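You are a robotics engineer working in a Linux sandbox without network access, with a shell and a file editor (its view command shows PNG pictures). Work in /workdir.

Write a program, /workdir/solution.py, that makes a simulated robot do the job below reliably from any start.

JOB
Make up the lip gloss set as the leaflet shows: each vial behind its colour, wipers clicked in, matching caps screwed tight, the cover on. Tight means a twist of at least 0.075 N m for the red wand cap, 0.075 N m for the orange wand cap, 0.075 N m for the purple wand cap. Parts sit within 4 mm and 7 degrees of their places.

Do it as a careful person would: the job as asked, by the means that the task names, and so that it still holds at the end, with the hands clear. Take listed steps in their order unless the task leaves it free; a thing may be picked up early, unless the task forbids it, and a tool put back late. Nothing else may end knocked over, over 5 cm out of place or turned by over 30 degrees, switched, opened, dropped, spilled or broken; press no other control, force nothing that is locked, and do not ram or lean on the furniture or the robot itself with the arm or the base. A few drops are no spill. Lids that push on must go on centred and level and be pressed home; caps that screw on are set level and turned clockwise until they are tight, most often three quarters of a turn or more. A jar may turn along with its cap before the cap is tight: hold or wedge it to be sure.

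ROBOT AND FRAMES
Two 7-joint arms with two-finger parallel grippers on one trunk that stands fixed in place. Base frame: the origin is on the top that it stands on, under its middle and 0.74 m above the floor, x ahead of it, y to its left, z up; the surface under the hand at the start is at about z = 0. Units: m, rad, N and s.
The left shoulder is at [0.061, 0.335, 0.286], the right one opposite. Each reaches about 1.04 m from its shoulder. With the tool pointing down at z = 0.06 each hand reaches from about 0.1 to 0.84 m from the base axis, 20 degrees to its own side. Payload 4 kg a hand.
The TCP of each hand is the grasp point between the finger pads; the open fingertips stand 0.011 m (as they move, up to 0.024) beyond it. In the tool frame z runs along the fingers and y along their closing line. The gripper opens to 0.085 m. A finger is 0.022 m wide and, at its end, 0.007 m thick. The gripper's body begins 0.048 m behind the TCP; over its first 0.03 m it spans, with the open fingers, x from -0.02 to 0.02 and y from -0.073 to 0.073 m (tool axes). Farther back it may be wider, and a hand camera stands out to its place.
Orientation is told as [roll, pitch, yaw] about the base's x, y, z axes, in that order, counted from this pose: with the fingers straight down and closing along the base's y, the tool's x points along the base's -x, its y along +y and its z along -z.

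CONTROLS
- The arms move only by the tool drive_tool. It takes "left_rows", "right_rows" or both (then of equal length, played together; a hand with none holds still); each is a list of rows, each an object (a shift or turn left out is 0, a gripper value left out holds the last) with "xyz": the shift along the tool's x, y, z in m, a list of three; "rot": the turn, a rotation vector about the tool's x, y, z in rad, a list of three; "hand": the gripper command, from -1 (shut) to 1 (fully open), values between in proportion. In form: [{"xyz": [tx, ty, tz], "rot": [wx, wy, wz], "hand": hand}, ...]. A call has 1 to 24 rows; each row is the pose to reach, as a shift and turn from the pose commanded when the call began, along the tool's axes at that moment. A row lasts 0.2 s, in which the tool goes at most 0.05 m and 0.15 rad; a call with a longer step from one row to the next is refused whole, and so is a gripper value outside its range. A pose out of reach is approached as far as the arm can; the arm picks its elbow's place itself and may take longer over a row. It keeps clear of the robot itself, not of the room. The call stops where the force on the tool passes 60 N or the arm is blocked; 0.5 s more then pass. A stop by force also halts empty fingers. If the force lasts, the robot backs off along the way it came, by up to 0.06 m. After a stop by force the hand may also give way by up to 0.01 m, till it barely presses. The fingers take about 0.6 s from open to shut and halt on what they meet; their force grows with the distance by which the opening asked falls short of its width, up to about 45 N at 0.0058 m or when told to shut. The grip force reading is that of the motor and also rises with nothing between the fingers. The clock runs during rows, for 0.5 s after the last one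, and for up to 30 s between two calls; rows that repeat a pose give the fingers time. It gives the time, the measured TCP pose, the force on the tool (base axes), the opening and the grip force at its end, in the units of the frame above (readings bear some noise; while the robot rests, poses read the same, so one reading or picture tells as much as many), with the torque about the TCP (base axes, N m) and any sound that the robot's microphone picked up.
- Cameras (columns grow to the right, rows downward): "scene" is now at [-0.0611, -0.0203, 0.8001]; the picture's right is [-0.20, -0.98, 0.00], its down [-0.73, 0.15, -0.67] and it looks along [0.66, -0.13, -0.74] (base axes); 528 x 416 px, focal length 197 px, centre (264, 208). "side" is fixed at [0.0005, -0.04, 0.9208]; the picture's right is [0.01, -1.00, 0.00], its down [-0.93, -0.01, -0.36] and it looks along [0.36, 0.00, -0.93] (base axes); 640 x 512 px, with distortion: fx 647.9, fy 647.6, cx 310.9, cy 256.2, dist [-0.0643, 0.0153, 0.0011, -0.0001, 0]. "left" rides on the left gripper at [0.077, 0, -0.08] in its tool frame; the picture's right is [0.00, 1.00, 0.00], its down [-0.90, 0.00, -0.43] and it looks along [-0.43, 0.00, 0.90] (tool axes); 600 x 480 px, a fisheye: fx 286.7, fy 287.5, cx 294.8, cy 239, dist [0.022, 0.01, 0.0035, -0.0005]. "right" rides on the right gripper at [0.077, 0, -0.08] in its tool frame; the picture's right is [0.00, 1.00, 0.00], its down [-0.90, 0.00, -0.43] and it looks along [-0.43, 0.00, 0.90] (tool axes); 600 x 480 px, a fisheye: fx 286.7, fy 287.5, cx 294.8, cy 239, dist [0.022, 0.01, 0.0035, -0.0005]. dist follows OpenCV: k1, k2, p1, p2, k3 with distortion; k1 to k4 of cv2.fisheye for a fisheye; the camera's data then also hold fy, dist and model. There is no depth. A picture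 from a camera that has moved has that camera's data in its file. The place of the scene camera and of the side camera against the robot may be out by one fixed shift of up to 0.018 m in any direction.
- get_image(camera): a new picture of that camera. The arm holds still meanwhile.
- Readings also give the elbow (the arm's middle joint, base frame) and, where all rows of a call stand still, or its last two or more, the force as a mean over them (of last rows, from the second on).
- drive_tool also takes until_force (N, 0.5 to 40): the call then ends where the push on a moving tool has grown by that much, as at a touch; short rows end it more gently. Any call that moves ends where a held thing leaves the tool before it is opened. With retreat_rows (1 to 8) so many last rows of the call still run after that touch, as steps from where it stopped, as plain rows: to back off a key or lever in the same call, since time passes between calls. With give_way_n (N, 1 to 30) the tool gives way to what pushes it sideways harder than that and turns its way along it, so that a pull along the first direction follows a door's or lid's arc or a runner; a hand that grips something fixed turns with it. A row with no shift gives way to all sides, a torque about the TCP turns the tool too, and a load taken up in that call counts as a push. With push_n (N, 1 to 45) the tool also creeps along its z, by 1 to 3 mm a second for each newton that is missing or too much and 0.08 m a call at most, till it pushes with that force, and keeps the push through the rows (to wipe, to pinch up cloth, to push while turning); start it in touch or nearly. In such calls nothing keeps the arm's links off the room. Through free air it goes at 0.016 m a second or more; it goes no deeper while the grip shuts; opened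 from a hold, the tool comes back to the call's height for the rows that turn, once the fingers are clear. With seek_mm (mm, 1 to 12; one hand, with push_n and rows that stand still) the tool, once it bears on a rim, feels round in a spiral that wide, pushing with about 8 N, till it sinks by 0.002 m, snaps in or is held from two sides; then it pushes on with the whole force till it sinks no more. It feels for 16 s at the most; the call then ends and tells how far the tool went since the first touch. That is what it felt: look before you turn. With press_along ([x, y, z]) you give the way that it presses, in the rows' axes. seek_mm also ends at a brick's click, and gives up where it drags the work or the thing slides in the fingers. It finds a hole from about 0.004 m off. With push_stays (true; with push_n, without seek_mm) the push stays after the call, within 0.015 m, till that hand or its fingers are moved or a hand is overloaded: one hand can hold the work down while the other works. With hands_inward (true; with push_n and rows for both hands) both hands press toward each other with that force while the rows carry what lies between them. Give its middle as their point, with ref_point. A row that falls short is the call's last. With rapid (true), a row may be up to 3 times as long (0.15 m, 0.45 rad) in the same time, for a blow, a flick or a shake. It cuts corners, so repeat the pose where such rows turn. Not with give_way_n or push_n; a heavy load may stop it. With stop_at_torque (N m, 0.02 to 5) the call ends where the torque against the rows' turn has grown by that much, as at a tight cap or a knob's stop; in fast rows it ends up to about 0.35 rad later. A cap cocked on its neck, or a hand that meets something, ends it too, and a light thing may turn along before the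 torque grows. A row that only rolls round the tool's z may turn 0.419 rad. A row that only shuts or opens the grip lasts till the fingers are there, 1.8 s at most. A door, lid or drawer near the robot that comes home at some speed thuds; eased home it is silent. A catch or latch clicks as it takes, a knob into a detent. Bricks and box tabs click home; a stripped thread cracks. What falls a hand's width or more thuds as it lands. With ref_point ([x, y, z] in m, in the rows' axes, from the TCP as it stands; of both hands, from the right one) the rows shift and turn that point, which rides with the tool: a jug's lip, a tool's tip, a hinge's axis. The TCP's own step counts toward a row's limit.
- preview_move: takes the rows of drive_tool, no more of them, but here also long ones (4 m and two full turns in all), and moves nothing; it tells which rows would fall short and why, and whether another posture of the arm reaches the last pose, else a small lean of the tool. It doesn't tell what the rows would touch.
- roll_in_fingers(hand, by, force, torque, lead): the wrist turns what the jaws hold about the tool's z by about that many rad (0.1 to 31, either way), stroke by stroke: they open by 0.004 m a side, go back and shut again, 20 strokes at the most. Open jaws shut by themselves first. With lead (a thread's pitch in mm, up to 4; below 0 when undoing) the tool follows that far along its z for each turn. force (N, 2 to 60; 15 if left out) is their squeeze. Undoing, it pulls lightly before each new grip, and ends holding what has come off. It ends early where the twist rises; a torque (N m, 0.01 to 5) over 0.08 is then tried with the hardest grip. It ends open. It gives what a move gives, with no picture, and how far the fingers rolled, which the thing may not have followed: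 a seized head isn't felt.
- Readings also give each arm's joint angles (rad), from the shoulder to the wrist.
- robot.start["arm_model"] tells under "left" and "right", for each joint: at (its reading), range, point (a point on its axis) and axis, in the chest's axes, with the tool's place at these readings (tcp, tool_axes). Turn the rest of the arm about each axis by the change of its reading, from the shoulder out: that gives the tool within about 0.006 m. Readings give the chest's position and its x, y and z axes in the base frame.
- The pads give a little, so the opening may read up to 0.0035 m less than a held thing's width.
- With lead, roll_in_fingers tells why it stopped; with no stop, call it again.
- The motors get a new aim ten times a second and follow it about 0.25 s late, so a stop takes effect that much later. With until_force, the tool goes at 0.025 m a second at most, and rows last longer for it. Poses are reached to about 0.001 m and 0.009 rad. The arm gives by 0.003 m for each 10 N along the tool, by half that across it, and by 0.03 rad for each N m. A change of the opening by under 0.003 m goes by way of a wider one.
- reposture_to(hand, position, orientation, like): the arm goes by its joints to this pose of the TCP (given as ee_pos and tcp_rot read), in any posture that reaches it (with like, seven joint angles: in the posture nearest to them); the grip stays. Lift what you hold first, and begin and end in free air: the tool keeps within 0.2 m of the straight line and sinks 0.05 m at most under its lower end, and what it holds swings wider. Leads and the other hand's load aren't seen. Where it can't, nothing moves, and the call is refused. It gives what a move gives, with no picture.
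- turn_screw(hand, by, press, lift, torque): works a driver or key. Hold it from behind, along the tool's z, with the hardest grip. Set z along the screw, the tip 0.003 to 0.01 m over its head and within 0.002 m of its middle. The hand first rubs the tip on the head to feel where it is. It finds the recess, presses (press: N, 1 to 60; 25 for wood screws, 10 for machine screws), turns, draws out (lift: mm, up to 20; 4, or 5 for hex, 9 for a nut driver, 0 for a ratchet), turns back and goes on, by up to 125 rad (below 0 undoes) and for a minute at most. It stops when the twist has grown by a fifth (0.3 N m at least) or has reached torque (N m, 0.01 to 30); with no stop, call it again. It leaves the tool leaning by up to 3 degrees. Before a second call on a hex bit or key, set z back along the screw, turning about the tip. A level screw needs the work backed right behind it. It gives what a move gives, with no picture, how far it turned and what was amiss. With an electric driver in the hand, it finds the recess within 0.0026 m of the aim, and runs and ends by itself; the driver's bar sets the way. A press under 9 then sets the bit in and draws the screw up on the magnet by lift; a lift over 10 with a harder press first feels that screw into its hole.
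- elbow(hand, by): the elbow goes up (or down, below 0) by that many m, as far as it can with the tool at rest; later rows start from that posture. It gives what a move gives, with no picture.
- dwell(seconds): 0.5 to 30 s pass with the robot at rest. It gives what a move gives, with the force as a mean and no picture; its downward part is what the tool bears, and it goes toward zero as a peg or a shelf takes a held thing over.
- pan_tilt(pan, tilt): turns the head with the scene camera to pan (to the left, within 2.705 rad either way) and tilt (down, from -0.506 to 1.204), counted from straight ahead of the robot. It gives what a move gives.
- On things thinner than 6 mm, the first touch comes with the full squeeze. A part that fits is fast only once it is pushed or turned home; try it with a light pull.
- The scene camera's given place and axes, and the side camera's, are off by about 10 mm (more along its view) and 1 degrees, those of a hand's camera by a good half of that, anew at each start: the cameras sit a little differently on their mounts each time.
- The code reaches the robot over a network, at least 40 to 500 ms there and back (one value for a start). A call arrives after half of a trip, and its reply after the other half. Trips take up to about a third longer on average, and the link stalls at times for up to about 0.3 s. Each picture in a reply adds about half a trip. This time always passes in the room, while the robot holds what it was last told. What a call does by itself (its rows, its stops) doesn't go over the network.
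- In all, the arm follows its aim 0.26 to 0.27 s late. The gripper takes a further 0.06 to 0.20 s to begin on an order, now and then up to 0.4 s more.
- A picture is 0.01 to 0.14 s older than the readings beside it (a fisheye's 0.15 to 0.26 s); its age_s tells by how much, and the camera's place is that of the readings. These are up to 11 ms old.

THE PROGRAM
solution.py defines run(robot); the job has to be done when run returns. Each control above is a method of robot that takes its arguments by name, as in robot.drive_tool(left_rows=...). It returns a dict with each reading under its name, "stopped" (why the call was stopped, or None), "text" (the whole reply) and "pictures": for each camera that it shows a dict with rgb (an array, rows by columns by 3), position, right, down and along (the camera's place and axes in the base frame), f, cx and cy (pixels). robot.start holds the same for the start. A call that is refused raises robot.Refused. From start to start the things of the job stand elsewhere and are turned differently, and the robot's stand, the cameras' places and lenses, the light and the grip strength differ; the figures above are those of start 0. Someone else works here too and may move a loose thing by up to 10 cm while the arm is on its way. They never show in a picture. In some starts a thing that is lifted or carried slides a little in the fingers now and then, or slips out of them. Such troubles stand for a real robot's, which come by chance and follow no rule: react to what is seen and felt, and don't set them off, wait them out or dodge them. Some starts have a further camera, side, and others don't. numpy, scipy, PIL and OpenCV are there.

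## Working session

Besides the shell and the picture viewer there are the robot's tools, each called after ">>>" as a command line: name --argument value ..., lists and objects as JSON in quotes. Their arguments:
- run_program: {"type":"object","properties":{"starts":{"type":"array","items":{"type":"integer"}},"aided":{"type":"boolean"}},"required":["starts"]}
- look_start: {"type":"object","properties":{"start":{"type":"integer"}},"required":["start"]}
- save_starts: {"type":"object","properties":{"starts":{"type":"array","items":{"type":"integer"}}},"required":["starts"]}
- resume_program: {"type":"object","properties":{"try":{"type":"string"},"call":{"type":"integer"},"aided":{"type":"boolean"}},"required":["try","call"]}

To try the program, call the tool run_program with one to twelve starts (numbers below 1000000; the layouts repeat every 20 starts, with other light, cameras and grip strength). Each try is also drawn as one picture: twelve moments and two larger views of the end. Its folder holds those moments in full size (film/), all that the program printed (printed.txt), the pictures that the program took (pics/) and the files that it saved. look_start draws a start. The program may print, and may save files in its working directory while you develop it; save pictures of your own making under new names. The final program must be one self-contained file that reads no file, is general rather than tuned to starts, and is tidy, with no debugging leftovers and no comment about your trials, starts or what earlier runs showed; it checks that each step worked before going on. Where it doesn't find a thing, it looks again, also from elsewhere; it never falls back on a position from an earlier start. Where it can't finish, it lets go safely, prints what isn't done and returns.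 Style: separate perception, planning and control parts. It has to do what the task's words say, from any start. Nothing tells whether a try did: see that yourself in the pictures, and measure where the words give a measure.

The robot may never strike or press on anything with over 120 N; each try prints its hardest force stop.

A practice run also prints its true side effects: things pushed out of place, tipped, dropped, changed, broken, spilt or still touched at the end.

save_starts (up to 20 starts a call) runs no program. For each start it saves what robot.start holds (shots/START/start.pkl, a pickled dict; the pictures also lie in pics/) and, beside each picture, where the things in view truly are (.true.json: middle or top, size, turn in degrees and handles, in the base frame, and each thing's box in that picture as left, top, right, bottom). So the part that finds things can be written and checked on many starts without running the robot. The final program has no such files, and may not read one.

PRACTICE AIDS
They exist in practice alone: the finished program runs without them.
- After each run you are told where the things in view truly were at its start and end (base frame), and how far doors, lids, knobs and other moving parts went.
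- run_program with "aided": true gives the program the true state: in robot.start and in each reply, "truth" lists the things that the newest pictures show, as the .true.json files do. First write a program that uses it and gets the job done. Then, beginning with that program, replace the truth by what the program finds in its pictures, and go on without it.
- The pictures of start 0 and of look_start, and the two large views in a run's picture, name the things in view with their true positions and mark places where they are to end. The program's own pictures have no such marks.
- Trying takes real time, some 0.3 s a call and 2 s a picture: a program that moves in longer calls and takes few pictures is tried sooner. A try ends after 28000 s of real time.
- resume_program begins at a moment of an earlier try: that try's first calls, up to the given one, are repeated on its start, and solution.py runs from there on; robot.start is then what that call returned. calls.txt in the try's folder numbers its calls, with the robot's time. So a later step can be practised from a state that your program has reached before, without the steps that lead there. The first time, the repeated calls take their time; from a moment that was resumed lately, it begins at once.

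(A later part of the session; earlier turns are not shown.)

View /workdir/view/end040.png

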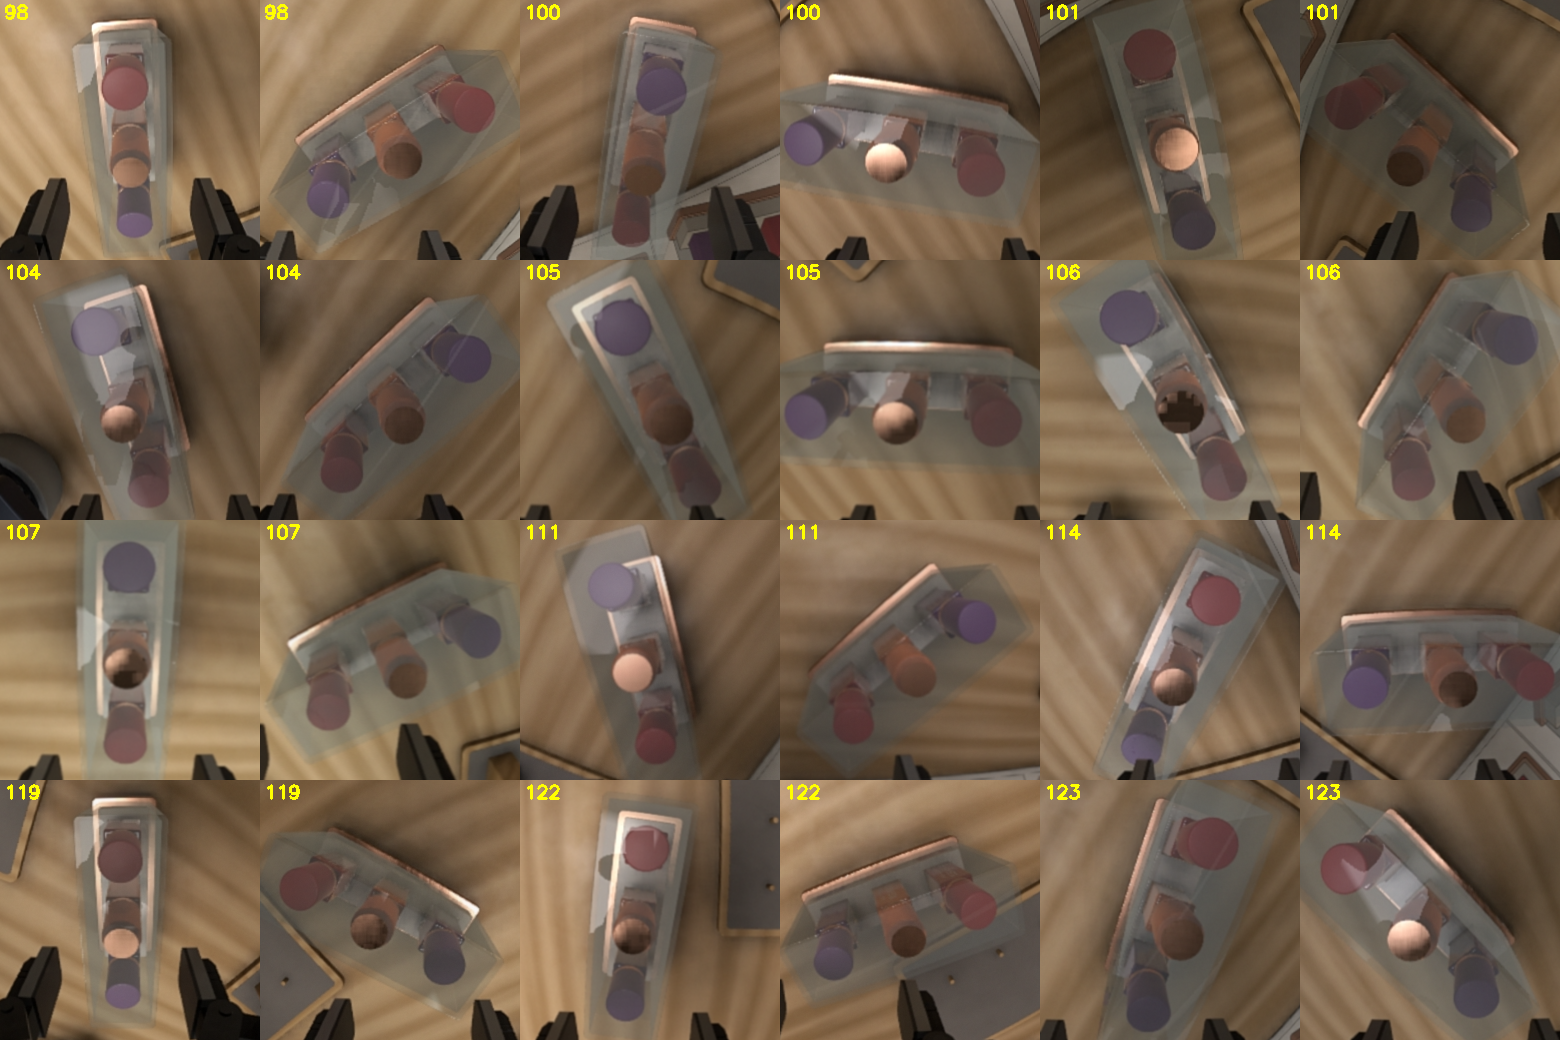

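>>> run_program --starts '[128,109,110,112,113,115,116,117,4120,65084,300343,918259]'

```text
start 128: the program ran to its end; ended at 1191 s after 438 calls; force stops 0; side effects: none; picture: runs/041_start128/film.png
truly, at the start (base frame, m): gloss stand middle [0.216, 0.068, 0.015], turned 147.0 degrees; red gloss vial middle [0.323, 0.265, 0.044], turned -86.0 degrees; orange gloss vial middle [0.327, 0.21, 0.044], turned -86.0 degrees; purple gloss vial middle [0.319, 0.32, 0.044], turned -86.0 degrees; clear cover middle [0.351, -0.199, 0.058], turned 93.0 degrees; white wiper middle [0.262, 0.319, 0.017], turned 42.0 degrees; red wand cap middle [0.268, -0.303, 0.055], turned -72.0 degrees; white wiper middle [0.25, 0.26, 0.017], turned -86.0 degrees; orange wand cap middle [0.235, -0.198, 0.055], turned -72.0 degrees; white wiper middle [0.254, 0.224, 0.017], turned -72.0 degrees; purple wand cap middle [0.252, -0.251, 0.055], turned -72.0 degrees; gloss set leaflet middle [0.56, -0.01, 0.133], turned -90.0 degrees; wand board middle [0.294, -0.237, 0.032], turned -72.0 degrees; vial board middle [0.288, 0.263, 0.009], turned -86.0 degrees
truly, at the end (base frame, m): gloss stand middle [0.216, 0.068, 0.015], turned 144.0 degrees; red gloss vial middle [0.25, 0.043, 0.048], turned -36.0 degrees; orange gloss vial middle [0.216, 0.068, 0.048], turned -127.0 degrees; purple gloss vial middle [0.182, 0.092, 0.048], turned -128.0 degrees; clear cover middle [0.216, 0.068, 0.061], turned 144.0 degrees; white wiper middle [0.182, 0.092, 0.078], turned -27.0 degrees; red wand cap middle [0.25, 0.043, 0.063], turned 44.0 degrees; white wiper middle [0.25, 0.043, 0.078], turned -146.0 degrees; orange wand cap middle [0.216, 0.068, 0.063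], turned -135.0 degrees; white wiper middle [0.216, 0.068, 0.078], turned -25.0 degrees; purple wand cap middle [0.182, 0.092, 0.063], turned -135.0 degrees; vial board middle [0.288, 0.263, 0.009], turned -86.0 degrees; wand board middle [0.294, -0.237, 0.032], turned -72.0 degrees
Trying again: the purple vial slipped out of the fingers
The set is made up.

start 109: the program ran to its end; ended at 1096 s after 444 calls; force stops 0; side effects: none; picture: runs/041_start109/film.png
truly, at the start (base frame, m): gloss stand middle [0.256, 0.008, 0.015], turned -180.0 degrees; red gloss vial middle [0.369, 0.327, 0.044], turned -108.0 degrees; orange gloss vial middle [0.352, 0.274, 0.044], turned -108.0 degrees; purple gloss vial middle [0.385, 0.379, 0.044], turned -108.0 degrees; clear cover middle [0.357, -0.154, 0.058], turned -95.0 degrees; white wiper middle [0.316, 0.401, 0.017], turned -108.0 degrees; red wand cap middle [0.258, -0.201, 0.055], turned -95.0 degrees; white wiper middle [0.287, 0.365, 0.017], turned -142.0 degrees; orange wand cap middle [0.267, -0.091, 0.055], turned -95.0 degrees; white wiper middle [0.282, 0.296, 0.017], turned -108.0 degrees; purple wand cap middle [0.262, -0.146, 0.055], turned -95.0 degrees; gloss set leaflet middle [0.564, 0.052, 0.133], turned -90.0 degrees; wand board middle [0.307, -0.15, 0.032], turned -95.0 degrees; vial board middle [0.335, 0.337, 0.009], turned -108.0 degrees
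truly, at the end (base frame, m): gloss stand middle [0.255, 0.008, 0.015], turned 180.0 degrees; red gloss vial middle [0.297, 0.007, 0.048], turned 89.0 degrees; orange gloss vial middle [0.255, 0.008, 0.048], turned -92.0 degrees; purple gloss vial middle [0.214, 0.008, 0.048], turned 88.0 degrees; clear cover middle [0.256, 0.007, 0.061], turned 180.0 degrees; white wiper middle [0.214, 0.008, 0.078], turned -97.0 degrees; red wand cap middle [0.297, 0.007, 0.063], turned -67.0 degrees; white wiper middle [0.255, 0.008, 0.078], turned -146.0 degrees; orange wand cap middle [0.255, 0.008, 0.063], turned -156.0 degrees; white wiper middle [0.297, 0.007, 0.078], turned -146.0 degrees; purple wand cap middle [0.214, 0.008, 0.063], turned -127.0 degrees; vial board middle [0.335, 0.337, 0.009], turned -108.0 degrees; wand board middle [0.307, -0.15, 0.032], turned -95.0 degrees
Trying again: the purple vial slipped out of the fingers
The set is made up.

start 110: the program ran to its end; ended at 1136 s after 407 calls; force stops 0; side effects: none; picture: runs/041_start110/film.png
truly, at the start (base frame, m): gloss stand middle [0.339, -0.011, 0.015], turned -113.0 degrees; red gloss vial middle [0.33, 0.235, 0.044], turned -93.0 degrees; orange gloss vial middle [0.327, 0.18, 0.044], turned -93.0 degrees; purple gloss vial middle [0.317, 0.286, 0.044], turned -33.0 degrees; clear cover middle [0.334, -0.271, 0.058], turned -97.0 degrees; white wiper middle [0.26, 0.294, 0.017], turned -93.0 degrees; red wand cap middle [0.233, -0.315, 0.055], turned -97.0 degrees; white wiper middle [0.257, 0.239, 0.017], turned -93.0 degrees; orange wand cap middle [0.246, -0.206, 0.055], turned -97.0 degrees; white wiper middle [0.27, 0.178, 0.017], turned 136.0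 degrees; purple wand cap middle [0.239, -0.261, 0.055], turned -97.0 degrees; gloss set leaflet middle [0.543, -0.051, 0.133], turned -92.0 degrees; wand board middle [0.284, -0.266, 0.032], turned -97.0 degrees; vial board middle [0.295, 0.237, 0.009], turned -93.0 degrees
truly, at the end (base frame, m): gloss stand middle [0.34, -0.012, 0.015], turned -115.0 degrees; red gloss vial middle [0.358, 0.026, 0.048], turned -26.0 degrees; orange gloss vial middle [0.34, -0.012, 0.048], turned 153.0 degrees; purple gloss vial middle [0.322, -0.05, 0.048], turned -118.0 degrees; clear cover middle [0.341, -0.012, 0.061], turned -116.0 degrees; white wiper middle [0.322, -0.05, 0.078], turned 144.0 degrees; red wand cap middle [0.358, 0.026, 0.063], turned 162.0 degrees; white wiper middle [0.34, -0.012, 0.078], turned -128.0 degrees; orange wand cap middle [0.34, -0.012, 0.063], turned -71.0 degrees; white wiper middle [0.358, 0.026, 0.078], turned 67.0 degrees; purple wand cap middle [0.322, -0.05, 0.063], turned -71.0 degrees; wand board middle [0.284, -0.266, 0.032], turned -97.0 degrees; vial board middle [0.295, 0.237, 0.009], turned -93.0 degrees; gloss set leaflet middle [0.543, -0.051, 0.133], turned -92.0 degrees
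The set is made up.

start 112: the program ran to its end; ended at 1198 s after 436 calls; force stops 0; side effects: none; picture: runs/041_start112/film.png
truly, at the start (base frame, m): gloss stand middle [0.334, 0.078, 0.015], turned -68.0 degrees; red gloss vial middle [0.289, 0.308, 0.044], turned -97.0 degrees; orange gloss vial middle [0.282, 0.253, 0.044], turned -97.0 degrees; purple gloss vial middle [0.295, 0.362, 0.044], turned -97.0 degrees; clear cover middle [0.309, -0.173, 0.058], turned -86.0 degrees; white wiper middle [0.232, 0.38, 0.017], turned 10.0 degrees; red wand cap middle [0.218, -0.234, 0.055], turned -86.0 degrees; white wiper middle [0.23, 0.33, 0.017], turned 159.0 degrees; orange wand cap middle [0.21, -0.125, 0.055], turned -86.0 degrees; white wiper middle [0.23, 0.276, 0.017], turned -45.0 degrees; purple wand cap middle [0.214, -0.179, 0.055], turned -86.0 degrees; gloss set leaflet middle [0.51, 0.054, 0.133], turned -87.0 degrees; wand board middle [0.259, -0.176, 0.032], turned -86.0 degrees; vial board middle [0.254, 0.312, 0.009], turned -97.0 degrees
truly, at the end (base frame, m): gloss stand middle [0.334, 0.078, 0.015], turned -70.0 degrees; red gloss vial middle [0.319, 0.117, 0.048], turned 110.0 degrees; orange gloss vial middle [0.334, 0.078, 0.048], turned -162.0 degrees; purple gloss vial middle [0.348, 0.039, 0.048], turned -162.0 degrees; clear cover middle [0.333, 0.078, 0.061], turned -69.0 degrees; white wiper middle [0.348, 0.039, 0.078], turned -86.0 degrees; red wand cap middle [0.319, 0.117, 0.063], turned -148.0 degrees; white wiper middle [0.334, 0.078, 0.078], turned 66.0 degrees; orange wand cap middle [0.334, 0.078, 0.063], turned -58.0 degrees; white wiper middle [0.319, 0.117, 0.078], turned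 -106.0 degrees; purple wand cap middle [0.348, 0.039, 0.063], turned -178.0 degrees; vial board middle [0.254, 0.312, 0.009], turned -97.0 degrees; wand board middle [0.259, -0.176, 0.032], turned -86.0 degrees; gloss set leaflet middle [0.51, 0.054, 0.133], turned -87.0 degrees
The set is made up.

start 113: the program ran to its end; ended at 1106 s after 433 calls; force stops 0; side effects: none; picture: runs/041_start113/film.png
truly, at the start (base frame, m): gloss stand middle [0.292, 0.043, 0.015], turned -46.0 degrees; red gloss vial middle [0.389, 0.291, 0.044], turned -92.0 degrees; orange gloss vial middle [0.387, 0.236, 0.044], turned -92.0 degrees; purple gloss vial middle [0.402, 0.364, 0.044], turned 97.0 degrees; clear cover middle [0.372, -0.252, 0.058], turned -69.0 degrees; white wiper middle [0.309, 0.36, 0.017], turned -109.0 degrees; red wand cap middle [0.304, -0.338, 0.055], turned -69.0 degrees; white wiper middle [0.316, 0.294, 0.017], turned -92.0 degrees; orange wand cap middle [0.264, -0.235, 0.055], turned -69.0 degrees; white wiper middle [0.314, 0.239, 0.017], turned -92.0 degrees; purple wand cap middle [0.284, -0.286, 0.055], turned -69.0 degrees; gloss set leaflet middle [0.568, 0.02, 0.133], turned -90.0 degrees; wand board middle [0.326, -0.27, 0.032], turned -69.0 degrees; vial board middle [0.354, 0.292, 0.009], turned -92.0 degrees
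truly, at the end (base frame, m): gloss stand middle [0.293, 0.043, 0.015], turned -50.0 degrees; red gloss vial middle [0.266, 0.075, 0.048], turned -51.0 degrees; orange gloss vial middle [0.293, 0.043, 0.048], turned -142.0 degrees; purple gloss vial middle [0.32, 0.011, 0.048], turned 37.0 degrees; clear cover middle [0.294, 0.043, 0.061], turned 130.0 degrees; white wiper middle [0.32, 0.011, 0.078], turned 89.0 degrees; red wand cap middle [0.266, 0.075, 0.063], turned 78.0 degrees; white wiper middle [0.293, 0.043, 0.078], turned -69.0 degrees; orange wand cap middle [0.293, 0.043, 0.063], turned 16.0 degrees; white wiper middle [0.266, 0.075, 0.078], turned -87.0 degrees; purple wand cap middle [0.32, 0.011, 0.063], turned 47.0 degrees; wand board middle [0.326, -0.27, 0.032], turned -69.0 degrees; vial board middle [0.354, 0.292, 0.009], turned -92.0 degrees
The set is made up.

start 115: the program ran to its end; ended at 1276 s after 435 calls; force stops 0; side effects: none; picture: runs/041_start115/film.png
truly, at the start (base frame, m): gloss stand middle [0.298, 0.039, 0.015], turned -29.0 degrees; red gloss vial middle [0.345, 0.293, 0.044], turned -93.0 degrees; orange gloss vial middle [0.341, 0.238, 0.044], turned -93.0 degrees; purple gloss vial middle [0.328, 0.343, 0.044], turned -15.0 degrees; clear cover middle [0.37, -0.255, 0.058], turned -104.0 degrees; white wiper middle [0.275, 0.352, 0.017], turned -93.0 degrees; red wand cap middle [0.265, -0.286, 0.055], turned -104.0 degrees; white wiper middle [0.272, 0.297, 0.017], turned -93.0 degrees; orange wand cap middle [0.291, -0.179, 0.055], turned -104.0 degrees; white wiper middle [0.283, 0.238, 0.017], turned 161.0 degrees; purple wand cap middle [0.278, -0.232, 0.055], turned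 -104.0 degrees; gloss set leaflet middle [0.549, 0.044, 0.133], turned -91.0 degrees; wand board middle [0.322, -0.243, 0.032], turned -104.0 degrees
truly, at the end (base frame, m): gloss stand middle [0.298, 0.039, 0.015], turned -30.0 degrees; red gloss vial middle [0.262, 0.06, 0.048], turned -32.0 degrees; orange gloss vial middle [0.298, 0.039, 0.048], turned -121.0 degrees; purple gloss vial middle [0.334, 0.018, 0.048], turned -32.0 degrees; clear cover middle [0.298, 0.04, 0.061], turned 150.0 degrees; white wiper middle [0.334, 0.018, 0.078], turned -157.0 degrees; red wand cap middle [0.262, 0.06, 0.063], turned -107.0 degrees; white wiper middle [0.298, 0.039, 0.078], turned -125.0 degrees; orange wand cap middle [0.298, 0.039, 0.063], turned -136.0 degrees; white wiper middle [0.262, 0.06, 0.078], turned 124.0 degrees; purple wand cap middle [0.334, 0.018, 0.063], turned -137.0 degrees; vial board middle [0.31, 0.295, 0.009], turned -93.0 degrees; wand board middle [0.322, -0.243, 0.032], turned -104.0 degrees; gloss set leaflet middle [0.549, 0.044, 0.133], turned -91.0 degrees
Trying again: the wiper is no longer where it was
The set is made up.

start 116: the program ran to its end; ended at 1287 s after 436 calls; force stops 0; side effects: none; picture: runs/041_start116/film.png
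truly, at the start (base frame, m): gloss stand middle [0.278, 0.03, 0.015], turned 1.0 degrees; red gloss vial middle [0.33, 0.315, 0.044], turned 57.0 degrees; orange gloss vial middle [0.308, 0.246, 0.044], turned -92.0 degrees; purple gloss vial middle [0.329, 0.37, 0.044], turned 97.0 degrees; clear cover middle [0.295, -0.176, 0.058], turned -58.0 degrees; white wiper middle [0.238, 0.358, 0.017], turned -92.0 degrees; red wand cap middle [0.243, -0.273, 0.055], turned -58.0 degrees; white wiper middle [0.237, 0.303, 0.017], turned -92.0 degrees; orange wand cap middle [0.186, -0.18, 0.055], turned -58.0 degrees; white wiper middle [0.235, 0.248, 0.017], turned -92.0 degrees; purple wand cap middle [0.215, -0.226, 0.055], turned -58.0 degrees; gloss set leaflet middle [0.502, 0.094, 0.133], turned -88.0 degrees; wand board middle [0.253, -0.203, 0.032], turned -58.0 degrees; vial board middle [0.275, 0.302, 0.009], turned -92.0 degrees
truly, at the end (base frame, m): gloss stand middle [0.278, 0.03, 0.015], turned -1.0 degrees; red gloss vial middle [0.236, 0.03, 0.048], turned -92.0 degrees; orange gloss vial middle [0.278, 0.03, 0.048], turned -92.0 degrees; purple gloss vial middle [0.32, 0.029, 0.048], turned 88.0 degrees; clear cover middle [0.277, 0.03, 0.061], turned 179.0 degrees; white wiper middle [0.32, 0.029, 0.078], turned -125.0 degrees; red wand cap middle [0.236, 0.03, 0.063], turned -61.0 degrees; white wiper middle [0.278, 0.03, 0.078], turned -95.0 degrees; orange wand cap middle [0.278, 0.03, 0.063], turned -120.0 degrees; white wiper middle [0.236, 0.03, 0.078], turned -70.0 degrees; purple wand cap middle [0.32, 0.029, 0.063], turned -91.0 degrees; vial board middle [0.274, 0.301, 0.009], turned -92.0 degrees; wand board middle [0.253, -0.203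, 0.032], turned -58.0 degrees; gloss set leaflet middle [0.502, 0.094, 0.133], turned -88.0 degrees
The set is made up.

start 117: the program ran to its end; ended at 1270 s after 463 calls; force stops 0; side effects: none; picture: runs/041_start117/film.png
truly, at the start (base frame, m): gloss stand middle [0.283, 0.152, 0.015], turned 101.0 degrees; red gloss vial middle [0.276, 0.382, 0.044], turned -95.0 degrees; orange gloss vial middle [0.271, 0.327, 0.044], turned -95.0 degrees; purple gloss vial middle [0.281, 0.437, 0.044], turned -95.0 degrees; clear cover middle [0.265, -0.144, 0.058], turned -83.0 degrees; white wiper middle [0.208, 0.444, 0.017], turned -95.0 degrees; red wand cap middle [0.177, -0.21, 0.055], turned -83.0 degrees; white wiper middle [0.203, 0.389, 0.017], turned -95.0 degrees; orange wand cap middle [0.165, -0.1, 0.055], turned -83.0 degrees; white wiper middle [0.198, 0.334, 0.017], turned -95.0 degrees; purple wand cap middle [0.153, -0.149, 0.055], turned 62.0 degrees; gloss set leaflet middle [0.455, 0.092, 0.133], turned -92.0 degrees; wand board middle [0.216, -0.15, 0.032], turned -83.0 degrees; vial board middle [0.241, 0.385, 0.009], turned -95.0 degrees
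truly, at the end (base frame, m): gloss stand middle [0.283, 0.153, 0.015], turned 99.0 degrees; red gloss vial middle [0.29, 0.111, 0.048], turned 100.0 degrees; orange gloss vial middle [0.283, 0.153, 0.048], turned -82.0 degrees; purple gloss vial middle [0.276, 0.194, 0.048], turned 97.0 degrees; clear cover middle [0.283, 0.153, 0.061], turned -81.0 degrees; white wiper middle [0.276, 0.194, 0.078], turned 138.0 degrees; red wand cap middle [0.29, 0.111, 0.063], turned 155.0 degrees; white wiper middle [0.283, 0.153, 0.078], turned 176.0 degrees; orange wand cap middle [0.283, 0.153, 0.063], turned -56.0 degrees; white wiper middle [0.29, 0.111, 0.078], turned -128.0 degrees; purple wand cap middle [0.276, 0.194, 0.063], turned -61.0 degrees; vial board middle [0.241, 0.385, 0.009], turned -95.0 degrees; wand board middle [0.216, -0.15, 0.032], turned -84.0 degrees; gloss set leaflet middle [0.455, 0.092, 0.133], turned -92.0 degrees
The set is made up.

start 4120: the program ran to its end; ended at 1291 s after 450 calls; force stops 0; side effects: none; picture: runs/041_start4120/film.png
truly, at the start (base frame, m): gloss stand middle [0.431, 0.026, 0.015], turned 143.0 degrees; red gloss vial middle [0.429, 0.255, 0.044], turned -86.0 degrees; orange gloss vial middle [0.433, 0.2, 0.044], turned -86.0 degrees; purple gloss vial middle [0.425, 0.31, 0.044], turned -86.0 degrees; clear cover middle [0.409, -0.249, 0.058], turned -116.0 degrees; white wiper middle [0.344, 0.305, 0.017], turned 153.0 degrees; red wand cap middle [0.3, -0.257, 0.055], turned -116.0 degrees; white wiper middle [0.348, 0.245, 0.017], turned -131.0 degrees; orange wand cap middle [0.338, -0.135, 0.054], turned -26.0 degrees; white wiper middle [0.356, 0.205, 0.017], turned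 -143.0 degrees; purple wand cap middle [0.324, -0.208, 0.055], turned -116.0 degrees; wand board middle [0.364, -0.227, 0.032], turned -116.0 degrees; gloss set leaflet middle [0.618, 0.02, 0.133], turned -90.0 degrees; vial board middle [0.394, 0.252, 0.009], turned -86.0 degrees
truly, at the end (base frame, m): gloss stand middle [0.432, 0.026, 0.015], turned 142.0 degrees; red gloss vial middle [0.465, 0.0, 0.048], turned -39.0 degrees; orange gloss vial middle [0.432, 0.026, 0.048], turned -129.0 degrees; purple gloss vial middle [0.399, 0.052, 0.048], turned -130.0 degrees; clear cover middle [0.432, 0.027, 0.061], turned 142.0 degrees; white wiper middle [0.399, 0.052, 0.078], turned 119.0 degrees; red wand cap middle [0.465, 0.0, 0.063], turned -177.0 degrees; white wiper middle [0.432, 0.026, 0.078], turned 172.0 degrees; orange wand cap middle [0.432, 0.026, 0.063], turned -87.0 degrees; white wiper middle [0.465, 0.0, 0.078], turned -116.0 degrees; purple wand cap middle [0.399, 0.052, 0.063], turned -177.0 degrees; vial board middle [0.394, 0.252, 0.009], turned -86.0 degrees; wand board middle [0.364, -0.227, 0.032], turned -116.0 degrees
The set is made up.

start 65084: the program ran to its end; ended at 1505 s after 523 calls; force stops 0; side effects: none; picture: runs/041_start65084/film.png
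truly, at the start (base frame, m): gloss stand middle [0.112, 0.013, 0.015], turned 78.0 degrees; red gloss vial middle [0.353, 0.271, 0.044], turned 100.0 degrees; orange gloss vial middle [0.372, 0.232, 0.044], turned -78.0 degrees; purple gloss vial middle [0.339, 0.344, 0.044], turned -160.0 degrees; clear cover middle [0.362, -0.219, 0.058], turned -114.0 degrees; white wiper middle [0.277, 0.324, 0.017], turned -78.0 degrees; red wand cap middle [0.253, -0.231, 0.055], turned -114.0 degrees; white wiper middle [0.289, 0.27, 0.017], turned -78.0 degrees; orange wand cap middle [0.297, -0.13, 0.055], turned -114.0 degrees; white wiper middle [0.301, 0.216, 0.017], turned -78.0 degrees; purple wand cap middle [0.275, -0.181, 0.055], turned -114.0 degrees; gloss set leaflet middle [0.564, 0.044, 0.133], turned -90.0 degrees; wand board middle [0.316, -0.199, 0.032], turned -114.0 degrees; vial board middle [0.326, 0.278, 0.009], turned -78.0 degrees
truly, at the end (base frame, m): gloss stand middle [0.161, 0.02, 0.015], turned 77.0 degrees; red gloss vial middle [0.152, -0.021, 0.048], turned 76.0 degrees; orange gloss vial middle [0.161, 0.02, 0.048], turned -14.0 degrees; purple gloss vial middle [0.17, 0.061, 0.048], turned 75.0 degrees; clear cover middle [0.161, 0.019, 0.061], turned -103.0 degrees; white wiper middle [0.17, 0.061, 0.078], turned -166.0 degrees; red wand cap middle [0.152, -0.021, 0.063], turned -86.0 degrees; white wiper middle [0.152, -0.021, 0.078], turned -136.0 degrees; orange wand cap middle [0.161, 0.02, 0.063], turned -86.0 degrees; white wiper middle [0.161, 0.02, 0.078], turned -69.0 degrees; purple wand cap middle [0.17, 0.061, 0.063], turned -86.0 degrees; vial board middle [0.326, 0.278, 0.009], turned -78.0 degrees; wand board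 middle [0.316, -0.199, 0.032], turned -114.0 degrees
Trying again: the orange vial slipped out of the fingers
The set is made up.

start 300343: the program ran to its end; ended at 1252 s after 452 calls; force stops 0; side effects: none; picture: runs/041_start300343/film.png
truly, at the start (base frame, m): gloss stand middle [0.165, 0.36, 0.015], turned -73.0 degrees; red gloss vial middle [0.368, 0.425, 0.044], turned -83.0 degrees; orange gloss vial middle [0.375, 0.37, 0.044], turned -83.0 degrees; purple gloss vial middle [0.361, 0.479, 0.044], turned -83.0 degrees; clear cover middle [0.363, -0.069, 0.058], turned 55.0 degrees; white wiper middle [0.289, 0.47, 0.017], turned -83.0 degrees; red wand cap middle [0.277, -0.152, 0.055], turned -72.0 degrees; white wiper middle [0.318, 0.398, 0.017], turned -169.0 degrees; orange wand cap middle [0.26, -0.035, 0.054], turned 24.0 degrees; white wiper middle [0.317, 0.353, 0.017], turned -141.0 degrees; purple wand cap middle [0.26, -0.099, 0.055], turned -72.0 degrees; vial board middle [0.334, 0.42, 0.009], turned -83.0 degrees; wand board middle [0.303, -0.085, 0.032], turned -72.0 degrees; gloss set leaflet middle [0.556, 0.168, 0.133], turned -93.0 degrees
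truly, at the end (base frame, m): gloss stand middle [0.281, 0.2, 0.015], turned -76.0 degrees; red gloss vial middle [0.271, 0.24, 0.048], turned -167.0 degrees; orange gloss vial middle [0.281, 0.199, 0.048], turned -167.0 degrees; purple gloss vial middle [0.292, 0.159, 0.048], turned -168.0 degrees; clear cover middle [0.282, 0.2, 0.061], turned 104.0 degrees; white wiper middle [0.281, 0.199, 0.078], turned -145.0 degrees; red wand cap middle [0.271, 0.24, 0.063], turned -16.0 degrees; white wiper middle [0.292, 0.159, 0.078], turned 139.0 degrees; orange wand cap middle [0.281, 0.199, 0.063], turned 54.0 degrees; white wiper middle [0.271, 0.24, 0.078], turned -177.0 degrees; purple wand cap middle [0.292, 0.159, 0.063], turned -15.0 degrees; vial board middle [0.333, 0.42, 0.009], turned -83.0 degrees; gloss set leaflet middle [0.556, 0.168, 0.133], turned -93.0 degrees; wand board middle [0.302, -0.085, 0.032], turned -72.0 degrees
The set is made up.

start 918259: the program ran to its end; ended at 1288 s after 499 calls; force stops 0; side effects: none; picture: runs/041_start918259/film.png
truly, at the start (base frame, m): gloss stand middle [0.27, 0.061, 0.015], turned -149.0 degrees; red gloss vial middle [0.319, 0.259, 0.044], turned -82.0 degrees; orange gloss vial middle [0.326, 0.204, 0.044], turned -82.0 degrees; purple gloss vial middle [0.311, 0.313, 0.044], turned -82.0 degrees; clear cover middle [0.328, -0.218, 0.058], turned -101.0 degrees; white wiper middle [0.239, 0.303, 0.017], turned -82.0 degrees; red wand cap middle [0.21, -0.23, 0.054], turned -14.0 degrees; white wiper middle [0.246, 0.249, 0.017], turned -82.0 degrees; orange wand cap middle [0.246, -0.145, 0.055], turned -101.0 degrees; white wiper middle [0.254, 0.194, 0.017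], turned -82.0 degrees; purple wand cap middle [0.217, -0.188, 0.054], turned -95.0 degrees; gloss set leaflet middle [0.512, -0.009, 0.133], turned -92.0 degrees; vial board middle [0.284, 0.254, 0.009], turned -82.0 degrees; wand board middle [0.279, -0.208, 0.032], turned -101.0 degrees
truly, at the end (base frame, m): gloss stand middle [0.27, 0.061, 0.015], turned -152.0 degrees; red gloss vial middle [0.307, 0.08, 0.048], turned -63.0 degrees; orange gloss vial middle [0.27, 0.06, 0.048], turned -64.0 degrees; purple gloss vial middle [0.233, 0.041, 0.048], turned 116.0 degrees; clear cover middle [0.27, 0.06, 0.061], turned -152.0 degrees; white wiper middle [0.233, 0.041, 0.078], turned 137.0 degrees; red wand cap middle [0.307, 0.08, 0.063], turned 102.0 degrees; white wiper middle [0.27, 0.06, 0.078], turned 4.0 degrees; orange wand cap middle [0.27, 0.06, 0.063], turned -105.0 degrees; white wiper middle [0.307, 0.08, 0.078], turned -144.0 degrees; purple wand cap middle [0.233, 0.041, 0.063], turned -98.0 degrees; vial board middle [0.284, 0.254, 0.009], turned -82.0 degrees; wand board middle [0.279, -0.208, 0.032], turned -101.0 degrees
Trying again: the wiper slipped out of the fingers
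The set is made up.
```

```bash
cd /workdir; python3 - <<'E'
import glob,json,numpy as np,cv2
ends={128:(0.216,0.068),109:(0.255,0.008),110:(0.34,-0.012),112:(0.334,0.078),113:(0.293,0.043),115:(0.298,0.039),116:(0.278,0.03),117:(0.283,0.153),4120:(0.432,0.026),65084:(0.161,0.02),300343:(0.281,0.2),918259:(0.27,0.061)}
tiles=[]
for s,(x,y) in ends.items():
    for f in sorted(glob.glob(f'runs/041_start{s}/pics/*.png'))[-2:]:
        j=json.load(open(f[:-4]+'.json')); im=cv2.imread(f)
        d=np.array([x,y,0.055])-j['position']; c=np.array([d@j['right'],d@j['down'],d@j['along']])
        r=np.hypot(*c[:2]); th=np.arctan2(r,c[2]); u=j['cx']+j['f']*th*c[0]/r; v=j['cy']+j['f']*th*c[1]/r
        t=cv2.getRectSubPix(im,(260,260),(float(u),float(v)))
        cv2.putText(t,str(s),(4,18),0,0.6,(0,255,255),2); tiles.append(t)
cv2.imwrite('view/end041.png',np.vstack([np.hstack(tiles[i:i+6]) for i in range(0,24,6)]))
E
cmp solution.py runs/041_start128/solution.py && cmp solution.py runs/040_start98/solution.py && echo "same file in both runs"
grep -n -i -E "_STATE|truth|open\(|imwrite|imread|pickle|np\.load|np\.save|time\.sleep|TODO|debug" solution.py
grep -h "Trying again" runs/04[01]_start*/printed.txt | sort | uniq -c; grep -l slipped runs/04[01]_start*/printed.txt | wc -l
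```

```text
same file in both runs
      2 Trying again: the cover slipped out of the fingers
      1 Trying again: the orange vial slipped out of the fingers
      2 Trying again: the purple vial slipped out of the fingers
      2 Trying again: the red vial slipped out of the fingers
      2 Trying again: the wiper is no longer where it was
      3 Trying again: the wiper slipped out of the fingers
7
```

View /workdir/view/end041.png

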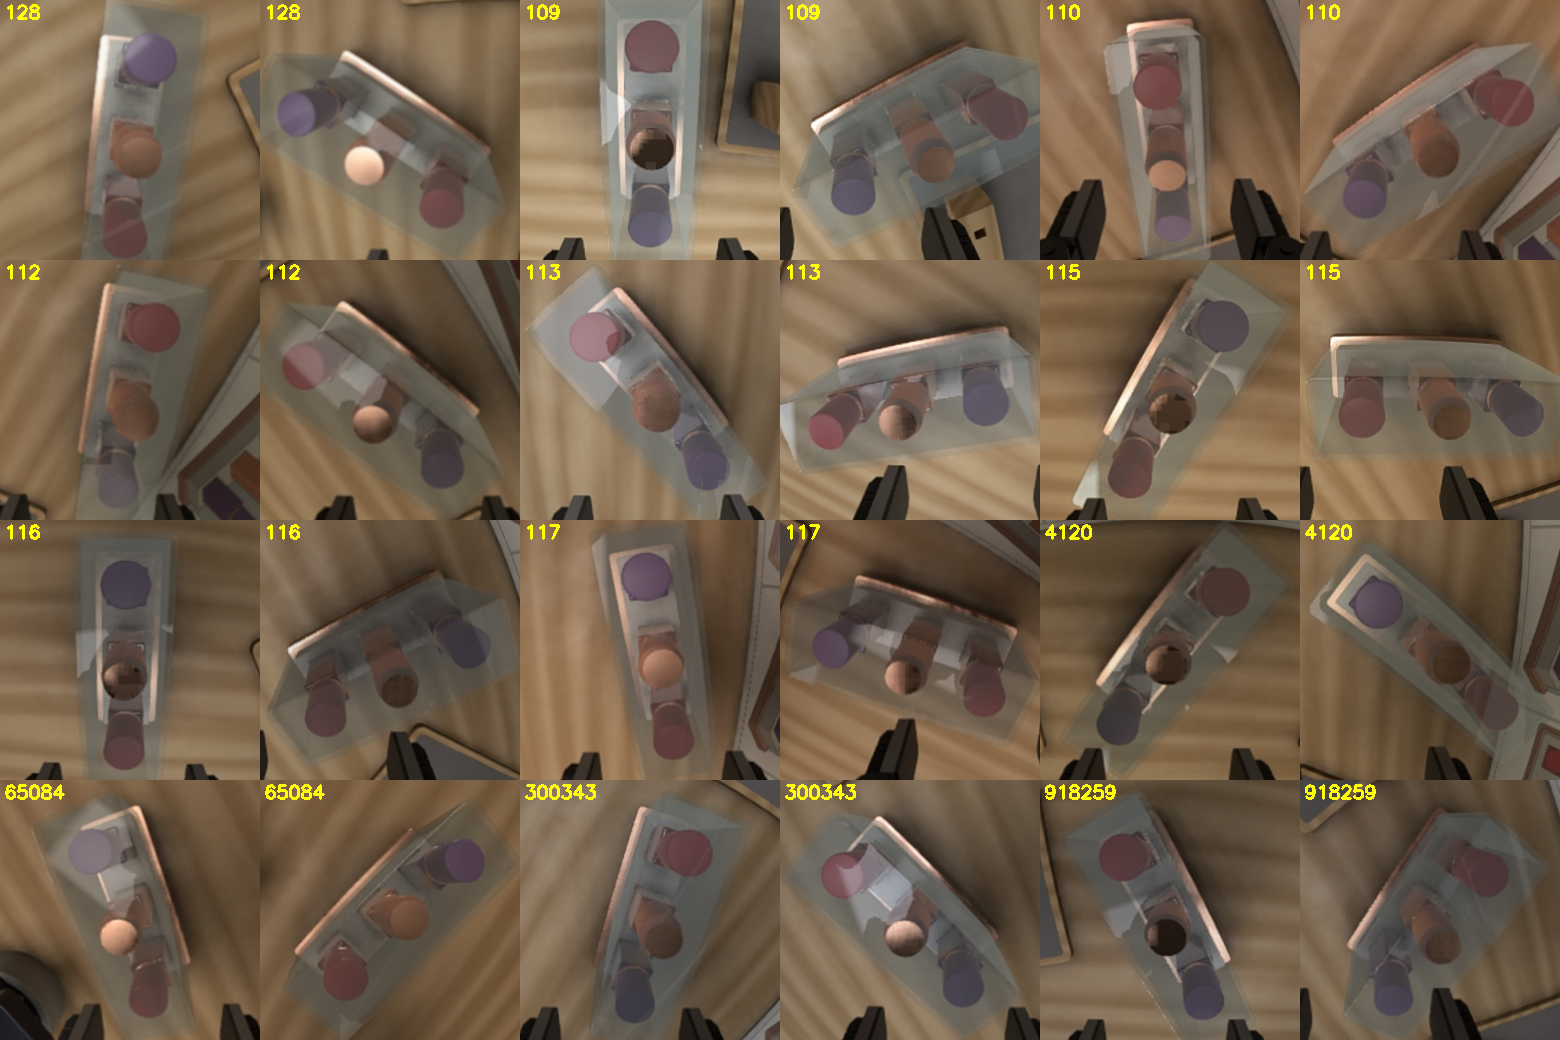

